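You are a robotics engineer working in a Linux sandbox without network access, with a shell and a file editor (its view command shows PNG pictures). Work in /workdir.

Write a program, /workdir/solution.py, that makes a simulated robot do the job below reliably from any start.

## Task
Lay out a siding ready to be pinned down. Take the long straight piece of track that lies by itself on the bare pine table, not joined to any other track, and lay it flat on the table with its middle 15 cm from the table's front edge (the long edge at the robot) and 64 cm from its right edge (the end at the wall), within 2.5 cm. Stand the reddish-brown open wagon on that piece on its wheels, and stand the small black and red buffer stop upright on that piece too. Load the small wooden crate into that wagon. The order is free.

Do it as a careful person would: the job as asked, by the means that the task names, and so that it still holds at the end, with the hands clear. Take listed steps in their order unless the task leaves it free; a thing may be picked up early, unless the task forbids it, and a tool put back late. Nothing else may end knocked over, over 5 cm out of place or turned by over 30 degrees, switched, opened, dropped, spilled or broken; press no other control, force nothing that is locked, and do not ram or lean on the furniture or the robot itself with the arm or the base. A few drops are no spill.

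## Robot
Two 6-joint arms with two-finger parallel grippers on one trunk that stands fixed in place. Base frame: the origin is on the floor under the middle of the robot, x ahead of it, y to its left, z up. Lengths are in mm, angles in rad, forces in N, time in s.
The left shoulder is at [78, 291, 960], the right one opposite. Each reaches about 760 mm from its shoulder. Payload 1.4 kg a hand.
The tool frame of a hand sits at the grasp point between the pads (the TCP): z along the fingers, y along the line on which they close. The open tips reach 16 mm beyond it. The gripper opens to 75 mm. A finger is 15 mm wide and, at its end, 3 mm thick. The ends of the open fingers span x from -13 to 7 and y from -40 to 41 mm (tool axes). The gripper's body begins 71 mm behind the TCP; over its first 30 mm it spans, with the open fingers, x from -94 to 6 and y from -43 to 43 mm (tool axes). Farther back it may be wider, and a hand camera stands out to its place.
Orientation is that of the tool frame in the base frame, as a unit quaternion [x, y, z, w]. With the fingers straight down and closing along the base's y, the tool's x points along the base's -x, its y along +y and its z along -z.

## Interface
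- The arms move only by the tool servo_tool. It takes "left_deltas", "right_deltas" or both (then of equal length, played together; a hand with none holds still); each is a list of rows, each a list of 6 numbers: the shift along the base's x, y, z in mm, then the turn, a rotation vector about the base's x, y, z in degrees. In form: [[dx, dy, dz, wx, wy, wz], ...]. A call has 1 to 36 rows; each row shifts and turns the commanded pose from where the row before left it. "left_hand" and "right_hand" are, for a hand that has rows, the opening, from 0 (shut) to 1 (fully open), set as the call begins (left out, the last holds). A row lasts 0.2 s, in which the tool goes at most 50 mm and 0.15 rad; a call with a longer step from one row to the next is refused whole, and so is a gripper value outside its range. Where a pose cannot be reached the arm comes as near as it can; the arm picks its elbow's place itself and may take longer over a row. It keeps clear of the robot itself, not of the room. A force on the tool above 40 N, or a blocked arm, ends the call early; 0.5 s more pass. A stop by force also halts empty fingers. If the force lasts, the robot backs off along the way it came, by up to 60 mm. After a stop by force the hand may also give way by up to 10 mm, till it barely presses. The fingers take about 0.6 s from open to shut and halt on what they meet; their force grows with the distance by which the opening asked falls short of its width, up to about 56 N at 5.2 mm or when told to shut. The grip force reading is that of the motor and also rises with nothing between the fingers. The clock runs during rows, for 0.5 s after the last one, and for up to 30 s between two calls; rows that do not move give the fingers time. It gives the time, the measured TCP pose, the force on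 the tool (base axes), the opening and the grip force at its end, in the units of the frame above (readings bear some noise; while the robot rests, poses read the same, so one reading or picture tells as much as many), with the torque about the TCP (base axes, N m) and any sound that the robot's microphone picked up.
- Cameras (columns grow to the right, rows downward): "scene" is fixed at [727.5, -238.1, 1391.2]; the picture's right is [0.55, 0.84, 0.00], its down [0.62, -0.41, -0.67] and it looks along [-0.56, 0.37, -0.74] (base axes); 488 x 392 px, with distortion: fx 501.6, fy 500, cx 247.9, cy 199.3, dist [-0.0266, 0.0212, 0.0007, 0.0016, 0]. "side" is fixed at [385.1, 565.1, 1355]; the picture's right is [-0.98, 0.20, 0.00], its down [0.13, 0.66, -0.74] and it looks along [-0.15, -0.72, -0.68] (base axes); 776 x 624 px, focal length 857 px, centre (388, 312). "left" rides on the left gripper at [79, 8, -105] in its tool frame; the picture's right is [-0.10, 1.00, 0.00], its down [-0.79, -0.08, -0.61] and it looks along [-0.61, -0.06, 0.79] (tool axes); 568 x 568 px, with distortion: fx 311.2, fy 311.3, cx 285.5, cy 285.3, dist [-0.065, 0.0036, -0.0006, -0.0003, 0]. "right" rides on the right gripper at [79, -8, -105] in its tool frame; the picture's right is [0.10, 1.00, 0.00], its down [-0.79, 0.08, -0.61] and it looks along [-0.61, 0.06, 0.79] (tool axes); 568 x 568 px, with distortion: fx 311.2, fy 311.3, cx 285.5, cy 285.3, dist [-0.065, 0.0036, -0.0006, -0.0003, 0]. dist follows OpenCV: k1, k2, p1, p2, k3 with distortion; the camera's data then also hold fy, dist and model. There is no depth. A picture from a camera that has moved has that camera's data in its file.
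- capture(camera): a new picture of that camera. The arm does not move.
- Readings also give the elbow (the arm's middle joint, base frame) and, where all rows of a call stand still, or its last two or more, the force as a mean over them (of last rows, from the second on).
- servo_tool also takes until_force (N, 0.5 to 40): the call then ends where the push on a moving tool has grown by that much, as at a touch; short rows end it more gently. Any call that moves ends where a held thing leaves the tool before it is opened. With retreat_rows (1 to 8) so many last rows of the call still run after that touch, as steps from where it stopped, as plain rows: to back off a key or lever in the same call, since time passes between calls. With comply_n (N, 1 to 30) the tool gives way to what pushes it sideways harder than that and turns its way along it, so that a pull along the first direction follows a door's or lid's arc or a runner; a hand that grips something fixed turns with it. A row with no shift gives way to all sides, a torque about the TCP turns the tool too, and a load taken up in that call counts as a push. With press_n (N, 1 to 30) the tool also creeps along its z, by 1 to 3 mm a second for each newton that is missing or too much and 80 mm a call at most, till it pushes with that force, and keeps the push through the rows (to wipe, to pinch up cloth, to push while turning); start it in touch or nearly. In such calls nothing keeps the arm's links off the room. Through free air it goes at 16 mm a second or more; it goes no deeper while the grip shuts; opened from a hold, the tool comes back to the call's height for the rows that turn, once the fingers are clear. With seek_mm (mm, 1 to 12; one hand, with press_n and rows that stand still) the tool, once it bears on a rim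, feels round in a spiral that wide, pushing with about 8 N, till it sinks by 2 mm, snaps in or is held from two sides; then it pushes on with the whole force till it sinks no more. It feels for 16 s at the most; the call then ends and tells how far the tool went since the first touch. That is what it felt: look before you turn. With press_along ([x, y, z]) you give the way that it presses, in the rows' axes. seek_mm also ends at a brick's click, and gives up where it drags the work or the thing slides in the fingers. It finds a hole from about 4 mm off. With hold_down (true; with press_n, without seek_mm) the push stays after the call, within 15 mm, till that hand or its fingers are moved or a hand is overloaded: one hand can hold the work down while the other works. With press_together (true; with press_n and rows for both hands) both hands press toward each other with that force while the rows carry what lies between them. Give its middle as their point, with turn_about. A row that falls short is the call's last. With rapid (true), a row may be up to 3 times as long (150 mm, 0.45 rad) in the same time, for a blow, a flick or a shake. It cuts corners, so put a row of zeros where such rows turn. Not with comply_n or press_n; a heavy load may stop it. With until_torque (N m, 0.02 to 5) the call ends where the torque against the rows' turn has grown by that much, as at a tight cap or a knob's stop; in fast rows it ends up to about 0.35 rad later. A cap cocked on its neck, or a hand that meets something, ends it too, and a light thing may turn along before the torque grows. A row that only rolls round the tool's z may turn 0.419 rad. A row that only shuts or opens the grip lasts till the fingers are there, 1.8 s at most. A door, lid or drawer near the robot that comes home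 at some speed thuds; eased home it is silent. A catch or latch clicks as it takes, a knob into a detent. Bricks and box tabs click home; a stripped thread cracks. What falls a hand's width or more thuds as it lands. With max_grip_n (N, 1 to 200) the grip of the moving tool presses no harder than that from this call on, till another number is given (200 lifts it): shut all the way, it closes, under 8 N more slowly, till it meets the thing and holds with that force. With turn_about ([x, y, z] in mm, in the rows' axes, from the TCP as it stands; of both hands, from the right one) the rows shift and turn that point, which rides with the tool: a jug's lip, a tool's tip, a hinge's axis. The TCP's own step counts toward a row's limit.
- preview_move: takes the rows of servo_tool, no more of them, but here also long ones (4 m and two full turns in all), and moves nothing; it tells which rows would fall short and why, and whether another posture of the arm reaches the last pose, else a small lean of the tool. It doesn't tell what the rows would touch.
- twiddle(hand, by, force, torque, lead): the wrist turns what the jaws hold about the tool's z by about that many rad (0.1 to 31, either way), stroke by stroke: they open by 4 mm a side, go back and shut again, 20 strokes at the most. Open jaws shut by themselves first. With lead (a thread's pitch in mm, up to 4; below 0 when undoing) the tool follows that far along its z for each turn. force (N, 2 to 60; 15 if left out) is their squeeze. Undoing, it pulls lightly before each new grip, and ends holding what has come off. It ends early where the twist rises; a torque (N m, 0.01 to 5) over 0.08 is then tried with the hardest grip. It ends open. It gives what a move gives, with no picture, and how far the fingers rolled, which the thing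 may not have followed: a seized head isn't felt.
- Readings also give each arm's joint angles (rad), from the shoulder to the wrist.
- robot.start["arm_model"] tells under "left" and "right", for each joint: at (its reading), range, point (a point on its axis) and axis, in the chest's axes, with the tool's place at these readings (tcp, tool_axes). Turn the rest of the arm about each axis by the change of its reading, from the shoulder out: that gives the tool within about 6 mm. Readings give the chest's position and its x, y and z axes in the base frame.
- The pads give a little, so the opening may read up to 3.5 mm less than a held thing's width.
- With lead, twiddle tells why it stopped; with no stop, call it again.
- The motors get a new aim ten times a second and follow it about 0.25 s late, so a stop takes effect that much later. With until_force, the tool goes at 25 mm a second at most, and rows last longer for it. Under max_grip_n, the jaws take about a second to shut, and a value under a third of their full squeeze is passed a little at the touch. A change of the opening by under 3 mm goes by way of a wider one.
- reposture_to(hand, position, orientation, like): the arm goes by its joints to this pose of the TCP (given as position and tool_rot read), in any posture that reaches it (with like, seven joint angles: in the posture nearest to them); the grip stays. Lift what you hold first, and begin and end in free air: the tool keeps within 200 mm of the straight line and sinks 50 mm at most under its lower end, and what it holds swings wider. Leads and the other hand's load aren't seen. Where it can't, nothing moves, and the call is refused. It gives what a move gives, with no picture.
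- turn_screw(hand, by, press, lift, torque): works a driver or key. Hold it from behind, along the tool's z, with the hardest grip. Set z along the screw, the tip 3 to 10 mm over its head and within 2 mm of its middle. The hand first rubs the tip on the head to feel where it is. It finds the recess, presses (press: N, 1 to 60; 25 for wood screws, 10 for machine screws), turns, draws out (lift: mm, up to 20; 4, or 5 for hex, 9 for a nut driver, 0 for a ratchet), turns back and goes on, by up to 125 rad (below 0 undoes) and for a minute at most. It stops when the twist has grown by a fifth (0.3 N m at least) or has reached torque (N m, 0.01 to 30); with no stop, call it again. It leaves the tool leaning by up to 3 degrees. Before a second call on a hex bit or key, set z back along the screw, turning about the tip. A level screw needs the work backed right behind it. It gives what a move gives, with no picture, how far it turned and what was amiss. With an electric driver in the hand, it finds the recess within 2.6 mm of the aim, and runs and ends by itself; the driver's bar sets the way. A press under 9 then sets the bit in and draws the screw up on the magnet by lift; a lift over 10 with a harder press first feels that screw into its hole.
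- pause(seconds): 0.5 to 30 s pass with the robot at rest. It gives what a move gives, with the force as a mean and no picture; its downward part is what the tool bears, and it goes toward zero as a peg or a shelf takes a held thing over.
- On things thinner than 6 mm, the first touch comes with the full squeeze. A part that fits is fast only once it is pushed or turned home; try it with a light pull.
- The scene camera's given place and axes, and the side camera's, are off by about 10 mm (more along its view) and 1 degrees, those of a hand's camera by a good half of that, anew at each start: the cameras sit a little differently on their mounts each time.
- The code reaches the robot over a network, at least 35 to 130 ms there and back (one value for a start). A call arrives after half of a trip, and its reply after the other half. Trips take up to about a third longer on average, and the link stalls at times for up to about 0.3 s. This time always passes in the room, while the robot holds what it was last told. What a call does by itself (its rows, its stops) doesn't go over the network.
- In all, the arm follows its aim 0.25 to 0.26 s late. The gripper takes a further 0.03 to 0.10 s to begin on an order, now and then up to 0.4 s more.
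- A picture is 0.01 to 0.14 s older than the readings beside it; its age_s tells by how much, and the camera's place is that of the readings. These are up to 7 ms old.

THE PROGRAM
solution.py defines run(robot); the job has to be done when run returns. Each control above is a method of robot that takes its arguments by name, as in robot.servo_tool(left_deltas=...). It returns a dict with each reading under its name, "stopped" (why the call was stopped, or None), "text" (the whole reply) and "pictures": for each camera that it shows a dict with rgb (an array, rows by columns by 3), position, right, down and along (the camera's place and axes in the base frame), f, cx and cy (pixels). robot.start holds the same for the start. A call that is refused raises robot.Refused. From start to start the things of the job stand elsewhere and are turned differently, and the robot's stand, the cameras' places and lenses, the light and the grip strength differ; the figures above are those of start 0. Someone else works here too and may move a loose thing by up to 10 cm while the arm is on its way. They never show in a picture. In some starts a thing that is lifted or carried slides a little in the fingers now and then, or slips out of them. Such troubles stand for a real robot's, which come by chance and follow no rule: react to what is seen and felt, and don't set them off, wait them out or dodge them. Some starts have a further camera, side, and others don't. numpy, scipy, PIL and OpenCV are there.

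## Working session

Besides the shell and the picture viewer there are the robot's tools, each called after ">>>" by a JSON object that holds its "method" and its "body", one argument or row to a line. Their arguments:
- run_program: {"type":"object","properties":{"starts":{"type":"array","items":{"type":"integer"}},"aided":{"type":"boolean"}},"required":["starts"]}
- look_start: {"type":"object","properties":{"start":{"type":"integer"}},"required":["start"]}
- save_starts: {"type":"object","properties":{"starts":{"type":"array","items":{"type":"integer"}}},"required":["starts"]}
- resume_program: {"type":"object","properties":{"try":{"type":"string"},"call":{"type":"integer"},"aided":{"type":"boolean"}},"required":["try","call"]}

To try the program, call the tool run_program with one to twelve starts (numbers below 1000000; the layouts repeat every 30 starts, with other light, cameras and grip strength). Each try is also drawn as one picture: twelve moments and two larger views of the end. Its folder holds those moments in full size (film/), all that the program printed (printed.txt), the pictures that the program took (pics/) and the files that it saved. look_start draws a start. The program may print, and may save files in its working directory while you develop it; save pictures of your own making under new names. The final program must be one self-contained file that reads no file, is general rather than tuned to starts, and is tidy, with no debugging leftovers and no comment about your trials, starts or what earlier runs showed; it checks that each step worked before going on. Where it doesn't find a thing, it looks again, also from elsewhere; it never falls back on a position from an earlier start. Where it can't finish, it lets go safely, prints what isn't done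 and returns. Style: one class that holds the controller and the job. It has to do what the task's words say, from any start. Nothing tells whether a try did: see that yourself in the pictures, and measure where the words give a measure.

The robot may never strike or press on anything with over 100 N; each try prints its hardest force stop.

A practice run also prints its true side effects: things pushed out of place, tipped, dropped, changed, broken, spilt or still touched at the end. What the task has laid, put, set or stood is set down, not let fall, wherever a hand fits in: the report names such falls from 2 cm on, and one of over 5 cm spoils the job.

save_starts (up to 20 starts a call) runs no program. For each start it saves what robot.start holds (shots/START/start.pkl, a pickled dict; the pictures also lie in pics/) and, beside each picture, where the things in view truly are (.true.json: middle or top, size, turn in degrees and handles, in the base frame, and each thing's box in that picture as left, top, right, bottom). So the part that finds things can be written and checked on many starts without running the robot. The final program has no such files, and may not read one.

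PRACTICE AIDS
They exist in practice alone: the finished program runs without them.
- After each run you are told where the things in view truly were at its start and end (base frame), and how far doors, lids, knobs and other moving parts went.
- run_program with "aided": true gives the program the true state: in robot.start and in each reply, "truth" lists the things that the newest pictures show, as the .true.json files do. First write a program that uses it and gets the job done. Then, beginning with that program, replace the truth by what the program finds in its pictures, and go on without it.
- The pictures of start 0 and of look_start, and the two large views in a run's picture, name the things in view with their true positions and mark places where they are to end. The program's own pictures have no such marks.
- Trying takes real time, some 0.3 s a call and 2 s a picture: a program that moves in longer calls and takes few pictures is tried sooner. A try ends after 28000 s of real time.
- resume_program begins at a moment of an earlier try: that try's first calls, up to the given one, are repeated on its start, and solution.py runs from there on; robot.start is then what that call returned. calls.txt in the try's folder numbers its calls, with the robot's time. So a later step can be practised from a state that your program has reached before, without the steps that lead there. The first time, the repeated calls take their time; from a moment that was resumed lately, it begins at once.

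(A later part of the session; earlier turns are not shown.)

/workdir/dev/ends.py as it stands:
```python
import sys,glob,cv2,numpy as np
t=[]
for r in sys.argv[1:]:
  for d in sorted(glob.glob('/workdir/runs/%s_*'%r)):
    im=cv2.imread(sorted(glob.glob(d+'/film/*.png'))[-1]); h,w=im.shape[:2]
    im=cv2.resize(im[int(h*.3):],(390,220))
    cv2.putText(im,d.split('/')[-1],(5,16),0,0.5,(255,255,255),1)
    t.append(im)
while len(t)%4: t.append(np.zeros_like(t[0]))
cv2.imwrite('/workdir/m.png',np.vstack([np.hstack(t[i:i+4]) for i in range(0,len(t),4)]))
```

View /workdir/m.png

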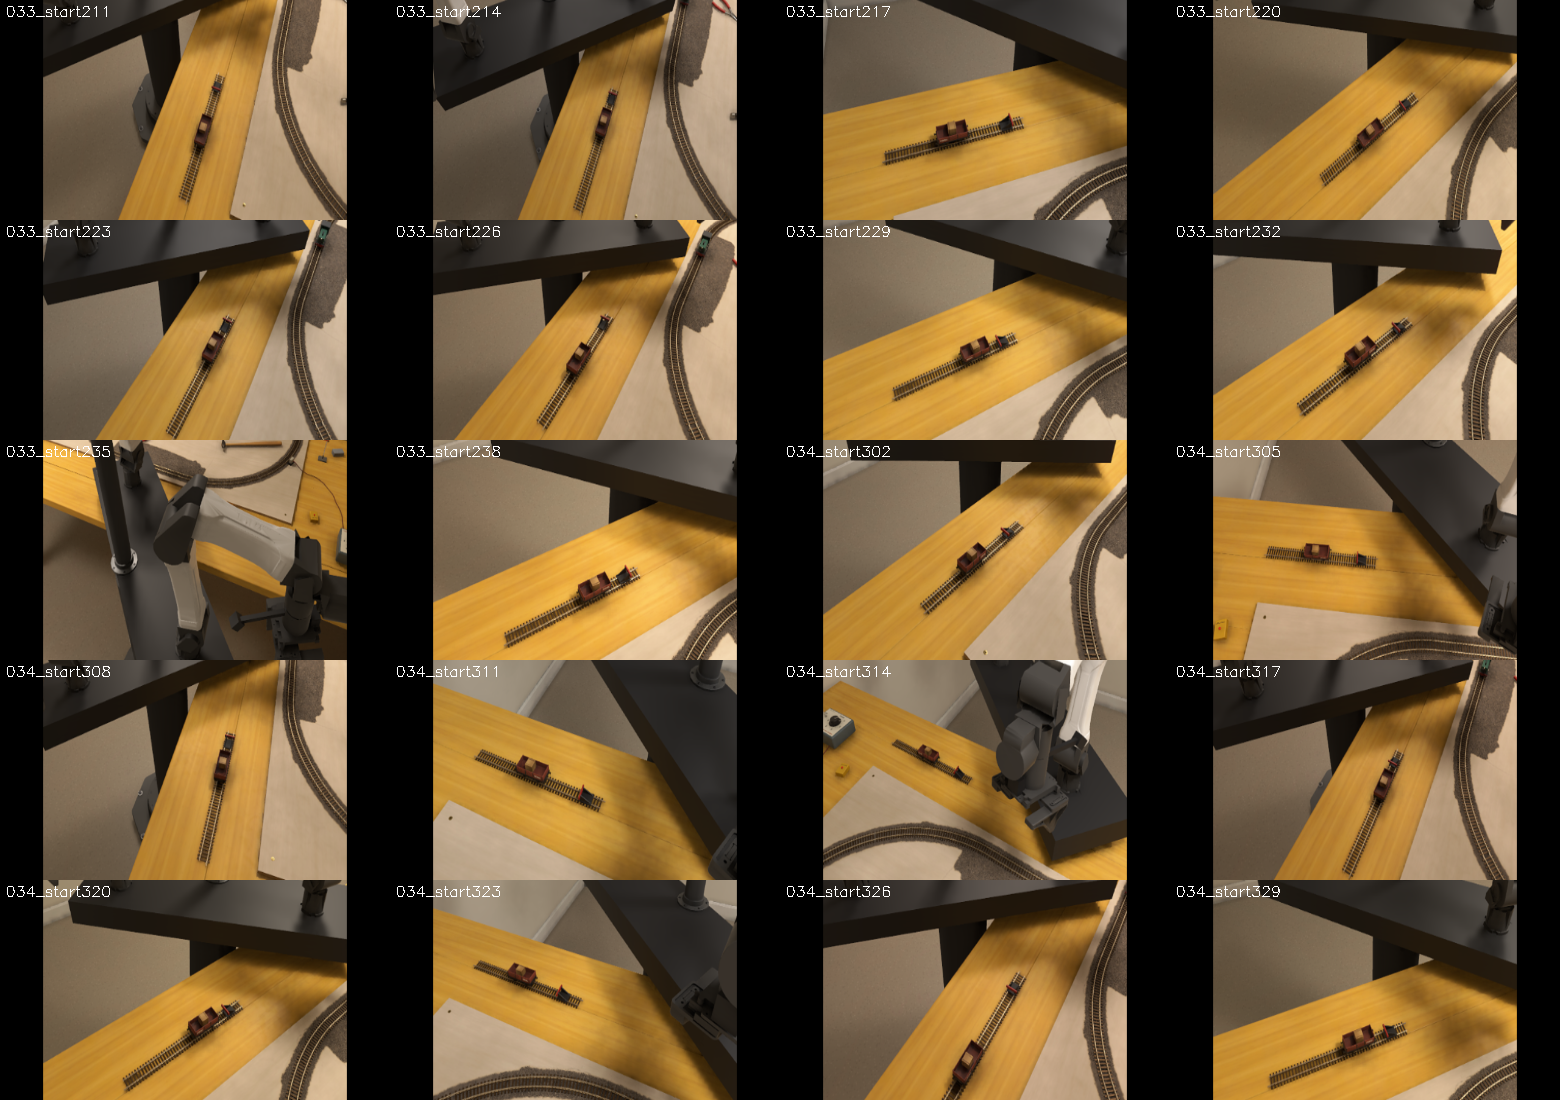

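>>> {"method": "run_program", "body": {
  "starts": [1000,1007,1014,1021,1028,1035,1042,1049,1056,1063],
  "aided": false
}}

```text
start 1000: the program ran to its end; ended at 336 s after 196 calls; force stops 0; side effects: none; picture: runs/040_start1000/film.png
truly, at the start (base frame, mm): long straight track middle [339.0, -42.0, 752.0], turned -45.0 degrees; open wagon middle [465.0, 1.0, 766.0], turned 154.0 degrees; buffer stop middle [269.0, 122.0, 759.0], turned 93.0 degrees; model crate middle [525.0, -44.0, 758.0], turned -44.0 degrees; brown wagon bed top [465.0, 1.0, 767.0], turned 154.0 degrees; curved track middle [451.0, 270.0, 762.0], turned -22.0 degrees; long straight track middle [185.0, 468.0, 762.0], turned -45.0 degrees
truly, at the end (base frame, mm): long straight track middle [419.0, -5.0, 752.0], turned -45.0 degrees; open wagon middle [422.0, -8.0, 771.0], turned 135.0 degrees; buffer stop middle [332.0, 82.0, 762.0], turned -43.0 degrees; model crate middle [420.0, -10.0, 782.0], turned -45.0 degrees; brown wagon bed top [422.0, -8.0, 772.0], turned 135.0 degrees; long straight track middle [185.0, 468.0, 762.0], turned -45.0 degrees; model locomotive middle [111.0, 542.0, 791.0], turned -45.0 degrees; curved track middle [451.0, 270.0, 762.0], turned -22.0 degrees; curved track middle [-14.0, 736.0, 762.0], turned -67.0 degrees
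truly, parts that move: speed knob turns from 0 (shut) to 270 (open) degrees: 0 at the start, 0 to 0 on the way, 0 at the end; direction switch turns from -22 (shut) to 22 (open) degrees: -22 at the start, -22 to -22 on the way, -22 at the end; front wheels turns from 0 (shut) to 360 (open) degrees: -0 at the start, -0 to -0 on the way, -0 at the end; rear wheels turns from 0 (shut) to 360 (open) degrees: 178.2 at the start, 178.2 to 178.2 on the way, 178.2 at the end
Trouble: there is no way to take the buffer stop
The siding is laid out.

start 1007: the program ran to its end; ended at 311 s after 193 calls; force stops 0; side effects: none; picture: runs/040_start1007/film.png
truly, at the start (base frame, mm): long straight track middle [339.0, -42.0, 752.0], turned -45.0 degrees; open wagon middle [403.0, 74.0, 766.0], turned -89.0 degrees; buffer stop middle [296.0, 81.0, 759.0], turned -158.0 degrees; model crate middle [527.0, 12.0, 758.0], turned -51.0 degrees; brown wagon bed top [403.0, 74.0, 767.0], turned -89.0 degrees; curved track middle [451.0, 270.0, 762.0], turned -22.0 degrees
truly, at the end (base frame, mm): long straight track middle [418.0, -5.0, 752.0], turned -45.0 degrees; open wagon middle [424.0, -11.0, 771.0], turned -45.0 degrees; buffer stop middle [331.0, 82.0, 762.0], turned 136.0 degrees; model crate middle [424.0, -12.0, 782.0], turned -45.0 degrees; brown wagon bed top [424.0, -11.0, 772.0], turned -45.0 degrees; long straight track middle [185.0, 468.0, 762.0], turned -45.0 degrees; curved track middle [451.0, 270.0, 762.0], turned -22.0 degrees
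truly, parts that move: speed knob turns from 0 (shut) to 270 (open) degrees: 0 at the start, 0 to 0 on the way, 0 at the end; direction switch turns from -22 (shut) to 22 (open) degrees: -22 at the start, -22 to -22 on the way, -22 at the end; rear wheels turns from 0 (shut) to 360 (open) degrees: -2.3 at the start, -13.5 to -2.3 on the way, -13.5 at the end; front wheels turns from 0 (shut) to 360 (open) degrees: -1.6 at the start, -1.6 to 4.5 on the way, 4.5 at the end
Trouble: the crate has moved
The siding is laid out.

start 1014: the program ran to its end; ended at 372 s after 239 calls; force stops 0; side effects: none; picture: runs/040_start1014/film.png
truly, at the start (base frame, mm): long straight track middle [375.0, -78.0, 752.0], turned -45.0 degrees; open wagon middle [458.0, -74.0, 766.0], turned -142.0 degrees; buffer stop middle [405.0, 13.0, 759.0], turned 2.0 degrees; model crate middle [446.0, -21.0, 758.0], turned 150.0 degrees; brown wagon bed top [458.0, -74.0, 767.0], turned -142.0 degrees; curved track middle [486.0, 235.0, 762.0], turned -22.0 degrees; long straight track middle [221.0, 433.0, 762.0], turned -45.0 degrees; track tester middle [753.0, -74.0, 758.0], turned -31.0 degrees; speed knob middle [783.0, -253.0, 804.0], turned to 0.0 degrees (shut 0.0, open 270.0)
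truly, at the end (base frame, mm): long straight track middle [456.0, -43.0, 752.0], turned -45.0 degrees; open wagon middle [423.0, -13.0, 771.0], turned -45.0 degrees; buffer stop middle [366.0, 47.0, 762.0], turned -44.0 degrees; model crate middle [422.0, -12.0, 782.0], turned 135.0 degrees; brown wagon bed top [423.0, -13.0, 772.0], turned -45.0 degrees; long straight track middle [221.0, 433.0, 762.0], turned -45.0 degrees; model locomotive middle [146.0, 507.0, 791.0], turned -45.0 degrees; thin-nosed pliers middle [273.0, 623.0, 765.0], turned 17.0 degrees; pliers handle middle [272.0, 641.0, 765.0], turned to 11.0 degrees (shut 11.0, open 0.0); curved track middle [486.0, 235.0, 762.0], turned -22.0 degrees; curved track middle [22.0, 701.0, 762.0], turned -67.0 degrees
truly, parts that move: speed knob turns from 0 (shut) to 270 (open) degrees: 0 at the start, 0 to 0 on the way, 0 at the end; pliers handle turns from 11 (shut) to 0 (open) degrees: 11 at the start, 11 to 11 on the way, 11 at the end; direction switch turns from -22 (shut) to 22 (open) degrees: -22 at the start, -22 to -22 on the way, -22 at the end; front wheels turns from 0 (shut) to 360 (open) degrees: 0 at the start, 0 to 11.8 on the way, 11.8 at the end; rear wheels turns from 0 (shut) to 360 (open) degrees: 0 at the start, 0 to 23.3 on the way, 23.3 at the end
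The siding is laid out.

start 1021: the program ran to its end; ended at 344 s after 206 calls; force stops 0; side effects: none; picture: runs/040_start1021/film.png
truly, at the start (base frame, mm): long straight track middle [410.0, -42.0, 752.0], turned -45.0 degrees; open wagon middle [503.0, -18.0, 766.0], turned 80.0 degrees; buffer stop middle [391.0, 115.0, 759.0], turned 153.0 degrees; model crate middle [593.0, -50.0, 758.0], turned -41.0 degrees; brown wagon bed top [503.0, -18.0, 767.0], turned 80.0 degrees; curved track middle [521.0, 270.0, 762.0], turned -22.0 degrees; long straight track middle [256.0, 468.0, 762.0], turned -45.0 degrees; pin hammer middle [748.0, 402.0, 768.0], turned -21.0 degrees
truly, at the end (base frame, mm): long straight track middle [492.0, -8.0, 752.0], turned -45.0 degrees; table front strip top [124.0, 336.0, 750.0], turned -45.0 degrees; open wagon middle [495.0, -13.0, 771.0], turned 135.0 degrees; buffer stop middle [402.0, 81.0, 762.0], turned 134.0 degrees; model crate middle [496.0, -10.0, 782.0], turned -135.0 degrees; brown wagon bed top [495.0, -13.0, 772.0], turned 135.0 degrees; long straight track middle [256.0, 468.0, 762.0], turned -45.0 degrees; model locomotive middle [182.0, 542.0, 791.0], turned -45.0 degrees; curved track middle [521.0, 270.0, 762.0], turned -22.0 degrees; curved track middle [57.0, 736.0, 762.0], turned -67.0 degrees
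truly, parts that move: speed knob turns from 0 (shut) to 270 (open) degrees: 0 at the start, 0 to 0 on the way, 0 at the end; direction switch turns from -22 (shut) to 22 (open) degrees: -22 at the start, -22 to -22 on the way, -22 at the end; front wheels turns from 0 (shut) to 360 (open) degrees: 0 at the start, -25.9 to 0 on the way, -25.9 at the end; pliers handle turns from 11 (shut) to 0 (open) degrees: 11 at the start, 11 to 11 on the way, 11 at the end; rear wheels turns from 0 (shut) to 360 (open) degrees: -12.8 at the start, -12.8 to -12.8 on the way, -12.8 at the end
The siding is laid out.

start 1028: the program ran to its end; ended at 361 s after 213 calls; force stops 0; side effects: none; picture: runs/040_start1028/film.png
truly, at the start (base frame, mm): long straight track middle [375.0, -78.0, 752.0], turned -45.0 degrees; open wagon middle [507.0, -12.0, 766.0], turned -135.0 degrees; buffer stop middle [390.0, 57.0, 759.0], turned 39.0 degrees; model crate middle [455.0, -66.0, 758.0], turned 161.0 degrees; brown wagon bed top [507.0, -12.0, 767.0], turned -135.0 degrees; curved track middle [486.0, 235.0, 762.0], turned -22.0 degrees; long straight track middle [220.0, 433.0, 762.0], turned -45.0 degrees
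truly, at the end (base frame, mm): long straight track middle [454.0, -43.0, 752.0], turned -45.0 degrees; open wagon middle [401.0, 9.0, 771.0], turned -45.0 degrees; buffer stop middle [533.0, -125.0, 763.0], turned -45.0 degrees; model crate middle [400.0, 9.0, 782.0], turned 135.0 degrees; brown wagon bed top [401.0, 9.0, 772.0], turned -45.0 degrees; long straight track middle [220.0, 433.0, 762.0], turned -45.0 degrees; model locomotive middle [146.0, 507.0, 791.0], turned -45.0 degrees; thin-nosed pliers middle [273.0, 624.0, 765.0], turned 17.0 degrees; pliers handle middle [272.0, 642.0, 765.0], turned to 11.0 degrees (shut 11.0, open 0.0); curved track middle [486.0, 235.0, 762.0], turned -22.0 degrees; curved track middle [21.0, 701.0, 762.0], turned -67.0 degrees; pin packet middle [489.0, 687.0, 765.0]; pin hammer middle [712.0, 367.0, 768.0], turned -21.0 degrees
truly, parts that move: pliers handle turns from 11 (shut) to 0 (open) degrees: 11 at the start, 11 to 11 on the way, 11 at the end; speed knob turns from 0 (shut) to 270 (open) degrees: 0 at the start, 0 to 0 on the way, 0 at the end; direction switch turns from -22 (shut) to 22 (open) degrees: -22 at the start, -22 to -22 on the way, -22 at the end; front wheels turns from 0 (shut) to 360 (open) degrees: 0 at the start, -20.9 to 0 on the way, -20.9 at the end; rear wheels turns from 0 (shut) to 360 (open) degrees: 0 at the start, -36.8 to 0 on the way, -35.8 at the end
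The siding is laid out.

start 1035: the program ran to its end; ended at 286 s after 163 calls; force stops 0; side effects: none; picture: runs/040_start1035/film.png
truly, at the start (base frame, mm): long straight track middle [375.0, -78.0, 752.0], turned -45.0 degrees; open wagon middle [418.0, 50.0, 766.0], turned 70.0 degrees; buffer stop middle [287.0, 211.0, 759.0], turned 37.0 degrees; model crate middle [588.0, -35.0, 758.0], turned -24.0 degrees; brown wagon bed top [418.0, 50.0, 767.0], turned 70.0 degrees; curved track middle [486.0, 235.0, 762.0], turned -22.0 degrees; long straight track middle [221.0, 433.0, 762.0], turned -45.0 degrees; pin hammer middle [712.0, 366.0, 768.0], turned -21.0 degrees; model locomotive middle [146.0, 507.0, 791.0], turned -45.0 degrees; track tester middle [753.0, -74.0, 758.0], turned -31.0 degrees; speed knob middle [783.0, -253.0, 804.0], turned to 0.0 degrees (shut 0.0, open 270.0)
truly, at the end (base frame, mm): long straight track middle [455.0, -42.0, 752.0], turned -45.0 degrees; open wagon middle [424.0, -11.0, 771.0], turned 135.0 degrees; buffer stop middle [366.0, 45.0, 762.0], turned -44.0 degrees; model crate middle [420.0, -12.0, 782.0], turned -134.0 degrees; brown wagon bed top [424.0, -11.0, 772.0], turned 135.0 degrees; long straight track middle [221.0, 433.0, 762.0], turned -45.0 degrees; model locomotive middle [146.0, 507.0, 791.0], turned -45.0 degrees; thin-nosed pliers middle [273.0, 623.0, 765.0], turned 17.0 degrees; pliers handle middle [272.0, 641.0, 765.0], turned to 11.0 degrees (shut 11.0, open 0.0); curved track middle [486.0, 235.0, 762.0], turned -22.0 degrees; curved track middle [22.0, 701.0, 762.0], turned -67.0 degrees; pin hammer middle [712.0, 366.0, 768.0], turned -21.0 degrees
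truly, parts that move: speed knob turns from 0 (shut) to 270 (open) degrees: 0 at the start, 0 to 0 on the way, 0 at the end; pliers handle turns from 11 (shut) to 0 (open) degrees: 11 at the start, 11 to 11 on the way, 11 at the end; direction switch turns from -22 (shut) to 22 (open) degrees: -22 at the start, -22 to -22 on the way, -22 at the end; rear wheels turns from 0 (shut) to 360 (open) degrees: -3.7 at the start, -3.7 to -3.7 on the way, -3.7 at the end; front wheels turns from 0 (shut) to 360 (open) degrees: 13.5 at the start, 13.5 to 13.5 on the way, 13.5 at the end
The siding is laid out.

start 1042: the program ran to its end; ended at 285 s after 183 calls; force stops 0; side effects: none; picture: runs/040_start1042/film.png
truly, at the start (base frame, mm): long straight track middle [339.0, 28.0, 752.0], turned -45.0 degrees; open wagon middle [445.0, 100.0, 766.0], turned -75.0 degrees; buffer stop middle [342.0, 100.0, 759.0], turned 92.0 degrees; model crate middle [522.0, 66.0, 758.0], turned -20.0 degrees; brown wagon bed top [445.0, 100.0, 767.0], turned -75.0 degrees; curved track middle [451.0, 341.0, 762.0], turned -22.0 degrees
truly, at the end (base frame, mm): long straight track middle [420.0, 60.0, 752.0], turned -45.0 degrees; open wagon middle [420.0, 58.0, 771.0], turned -44.0 degrees; buffer stop middle [329.0, 150.0, 762.0], turned 137.0 degrees; model crate middle [419.0, 58.0, 782.0], turned -44.0 degrees; brown wagon bed top [420.0, 58.0, 772.0], turned -44.0 degrees; long straight track middle [185.0, 539.0, 762.0], turned -45.0 degrees; model locomotive middle [111.0, 613.0, 791.0], turned -45.0 degrees; curved track middle [451.0, 341.0, 762.0], turned -22.0 degrees; pin hammer middle [677.0, 472.0, 768.0], turned -21.0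 degrees
truly, parts that move: speed knob turns from 0 (shut) to 270 (open) degrees: 0 at the start, 0 to 0 on the way, 0 at the end; direction switch turns from -22 (shut) to 22 (open) degrees: -22 at the start, -22 to -22 on the way, -22 at the end; rear wheels turns from 0 (shut) to 360 (open) degrees: -15.9 at the start, -15.9 to -15.9 on the way, -15.9 at the end; front wheels turns from 0 (shut) to 360 (open) degrees: -4.7 at the start, -4.7 to -4.7 on the way, -4.7 at the end
The siding is laid out.

start 1049: the program ran to its end; ended at 297 s after 176 calls; force stops 0; side effects: none; picture: runs/040_start1049/film.png
truly, at the start (base frame, mm): long straight track middle [375.0, -7.0, 752.0], turned -45.0 degrees; open wagon middle [387.0, 57.0, 766.0], turned -69.0 degrees; buffer stop middle [335.0, 239.0, 759.0], turned -129.0 degrees; model crate middle [479.0, -26.0, 758.0], turned -153.0 degrees; brown wagon bed top [387.0, 57.0, 767.0], turned -69.0 degrees; curved track middle [486.0, 305.0, 762.0], turned -22.0 degrees; long straight track middle [221.0, 503.0, 762.0], turned -45.0 degrees; pin hammer middle [712.0, 437.0, 768.0], turned -21.0 degrees; track tester middle [753.0, -4.0, 758.0], turned -31.0 degrees
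truly, at the end (base frame, mm): long straight track middle [456.0, 27.0, 752.0], turned -45.0 degrees; open wagon middle [424.0, 58.0, 771.0], turned -45.0 degrees; buffer stop middle [366.0, 117.0, 762.0], turned 136.0 degrees; model crate middle [423.0, 58.0, 782.0], turned -136.0 degrees; brown wagon bed top [424.0, 58.0, 772.0], turned -45.0 degrees; long straight track middle [221.0, 503.0, 762.0], turned -45.0 degrees; model locomotive middle [146.0, 578.0, 791.0], turned -45.0 degrees; curved track middle [486.0, 305.0, 762.0], turned -22.0 degrees
truly, parts that move: speed knob turns from 0 (shut) to 270 (open) degrees: 0 at the start, 0 to 0 on the way, 0 at the end; direction switch turns from -22 (shut) to 22 (open) degrees: -22 at the start, -22 to -22 on the way, -22 at the end; front wheels turns from 0 (shut) to 360 (open) degrees: -4.9 at the start, -4.9 to 26.6 on the way, 26.6 at the end; rear wheels turns from 0 (shut) to 360 (open) degrees: -7.1 at the start, -7.4 to -7.1 on the way, -7.4 at the end
The siding is laid out.

start 1056: the program ran to its end; ended at 316 s after 200 calls; force stops 0; side effects: none; picture: runs/040_start1056/film.png
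truly, at the start (base frame, mm): long straight track middle [339.0, 28.0, 752.0], turned -45.0 degrees; open wagon middle [393.0, 119.0, 766.0], turned -18.0 degrees; buffer stop middle [266.0, 194.0, 759.0], turned -67.0 degrees; model crate middle [442.0, -6.0, 758.0], turned 51.0 degrees; brown wagon bed top [393.0, 119.0, 767.0], turned -18.0 degrees; curved track middle [450.0, 341.0, 762.0], turned -22.0 degrees; pin hammer middle [677.0, 473.0, 768.0], turned -21.0 degrees; long straight track middle [185.0, 539.0, 762.0], turned -45.0 degrees; power track middle [778.0, 330.0, 764.0], turned 23.0 degrees; track tester middle [718.0, 32.0, 758.0], turned -31.0 degrees
truly, at the end (base frame, mm): long straight track middle [421.0, 61.0, 752.0], turned -45.0 degrees; open wagon middle [422.0, 60.0, 771.0], turned -45.0 degrees; buffer stop middle [501.0, -18.0, 762.0], turned -46.0 degrees; model crate middle [420.0, 57.0, 782.0], turned 47.0 degrees; brown wagon bed top [422.0, 60.0, 772.0], turned -45.0 degrees; long straight track middle [185.0, 539.0, 762.0], turned -45.0 degrees; model locomotive middle [111.0, 613.0, 791.0], turned -45.0 degrees; curved track middle [450.0, 341.0, 762.0], turned -22.0 degrees; thin-nosed pliers middle [238.0, 730.0, 765.0], turned 17.0 degrees; pliers handle middle [236.0, 748.0, 765.0], turned to 11.0 degrees (shut 11.0, open 0.0); pin hammer middle [677.0, 473.0, 768.0], turned -21.0 degrees
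truly, parts that move: pliers handle turns from 11 (shut) to 0 (open) degrees: 11 at the start, 11 to 11 on the way, 11 at the end; speed knob turns from 0 (shut) to 270 (open) degrees: 0 at the start, 0 to 0 on the way, 0 at the end; direction switch turns from -22 (shut) to 22 (open) degrees: -22 at the start, -22 to -22 on the way, -22 at the end; front wheels turns from 0 (shut) to 360 (open) degrees: -15.7 at the start, -15.7 to -15.7 on the way, -15.7 at the end; rear wheels turns from 0 (shut) to 360 (open) degrees: -13.4 at the start, -40 to -13.4 on the way, -40 at the end
The siding is laid out.

start 1063: the program ran to its end; ended at 299 s after 176 calls; force stops 0; side effects: none; picture: runs/040_start1063/film.png
truly, at the start (base frame, mm): long straight track middle [339.0, -42.0, 752.0], turned -45.0 degrees; open wagon middle [349.0, 43.0, 766.0], turned 80.0 degrees; buffer stop middle [294.0, 95.0, 759.0], turned -123.0 degrees; model crate middle [484.0, -8.0, 758.0], turned -62.0 degrees; brown wagon bed top [349.0, 43.0, 767.0], turned 80.0 degrees; curved track middle [451.0, 270.0, 762.0], turned -22.0 degrees; pin hammer middle [677.0, 402.0, 768.0], turned -21.0 degrees; track tester middle [718.0, -39.0, 758.0], turned -31.0 degrees; speed knob middle [747.0, -218.0, 804.0], turned to 0.0 degrees (shut 0.0, open 270.0); long straight track middle [185.0, 468.0, 762.0], turned -45.0 degrees; train controller middle [764.0, -226.0, 773.0], turned -45.0 degrees
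truly, at the end (base frame, mm): long straight track middle [416.0, -11.0, 752.0], turned -45.0 degrees; open wagon middle [388.0, 18.0, 771.0], turned 135.0 degrees; buffer stop middle [325.0, 79.0, 762.0], turned 137.0 degrees; model crate middle [387.0, 15.0, 782.0], turned -43.0 degrees; brown wagon bed top [388.0, 18.0, 772.0], turned 135.0 degrees; long straight track middle [185.0, 468.0, 762.0], turned -45.0 degrees; curved track middle [451.0, 270.0, 762.0], turned -22.0 degrees
truly, parts that move: speed knob turns from 0 (shut) to 270 (open) degrees: 0 at the start, 0 to 0 on the way, 0 at the end; direction switch turns from -22 (shut) to 22 (open) degrees: -22 at the start, -22 to -22 on the way, -22 at the end; front wheels turns from 0 (shut) to 360 (open) degrees: 17.6 at the start, -27.7 to 17.6 on the way, -27.7 at the end; rear wheels turns from 0 (shut) to 360 (open) degrees: -18 at the start, -66.9 to -18 on the way, -66.9 at the end
The siding is laid out.
```

```bash
cd /workdir; cmp solution.py runs/040_start1063/solution.py && cmp solution.py runs/032_start120/solution.py && echo "solution.py is the tested file"; grep -nE "open\(|pickle|imwrite|imread|truth|^class |^import|^from" solution.py; python dev/ends.py 040
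python - <<'E'
import numpy as np
D={1000:(339,-42,419,-5),1007:(339,-42,418,-5),1014:(375,-78,456,-43),1021:(410,-42,492,-8),1028:(375,-78,454,-43),1035:(375,-78,455,-42),1042:(339,28,420,60),1049:(375,-7,456,27),1056:(339,28,421,61),1063:(339,-42,416,-11)}
print({k:round(float(np.hypot(a+78-c,b+36-d)),1) for k,(a,b,c,d) in D.items()})
E
grep -H Trouble runs/03[234]_*/printed.txt runs/040_*/printed.txt
```

```text
solution.py is the tested file
11:import cv2
12:import numpy as np
13:from scipy.spatial.transform import Rotation
44:class Trouble(Exception):
48:class Record:
395:class Siding:
{1000: 2.2, 1007: 1.4, 1014: 3.2, 1021: 4.5, 1028: 1.4, 1035: 2.0, 1042: 5.0, 1049: 3.6, 1056: 5.0, 1063: 5.1}
runs/032_start126/printed.txt:Trouble: the load has slipped out of the fingers
runs/032_start135/printed.txt:Trouble: the crate is not where it was
runs/033_start232/printed.txt:Trouble: the buffer stop is not where it was
runs/034_start311/printed.txt:Trouble: the buffer stop is not where it was
runs/034_start314/printed.txt:Trouble: the track has moved
runs/040_start1000/printed.txt:Trouble: there is no way to take the buffer stop
runs/040_start1007/printed.txt:Trouble: the crate has moved
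```

View /workdir/m.png

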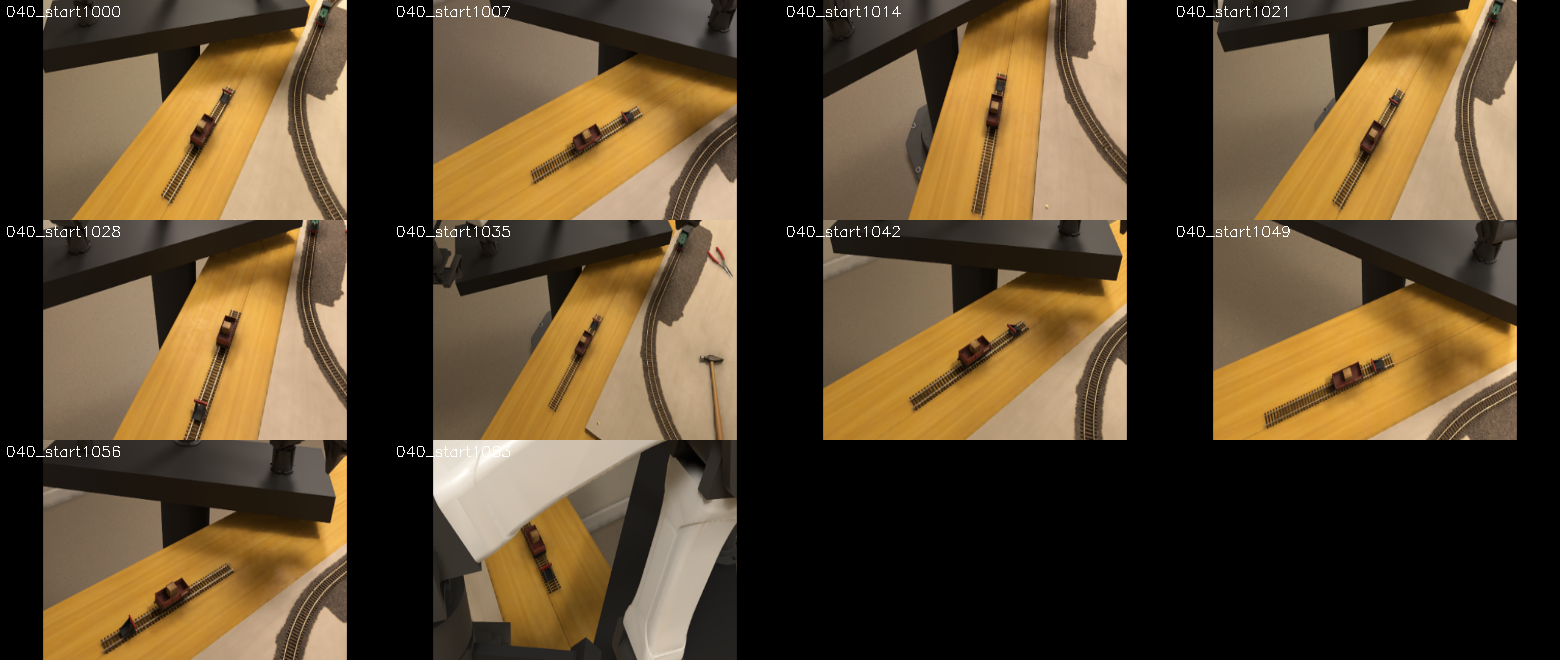

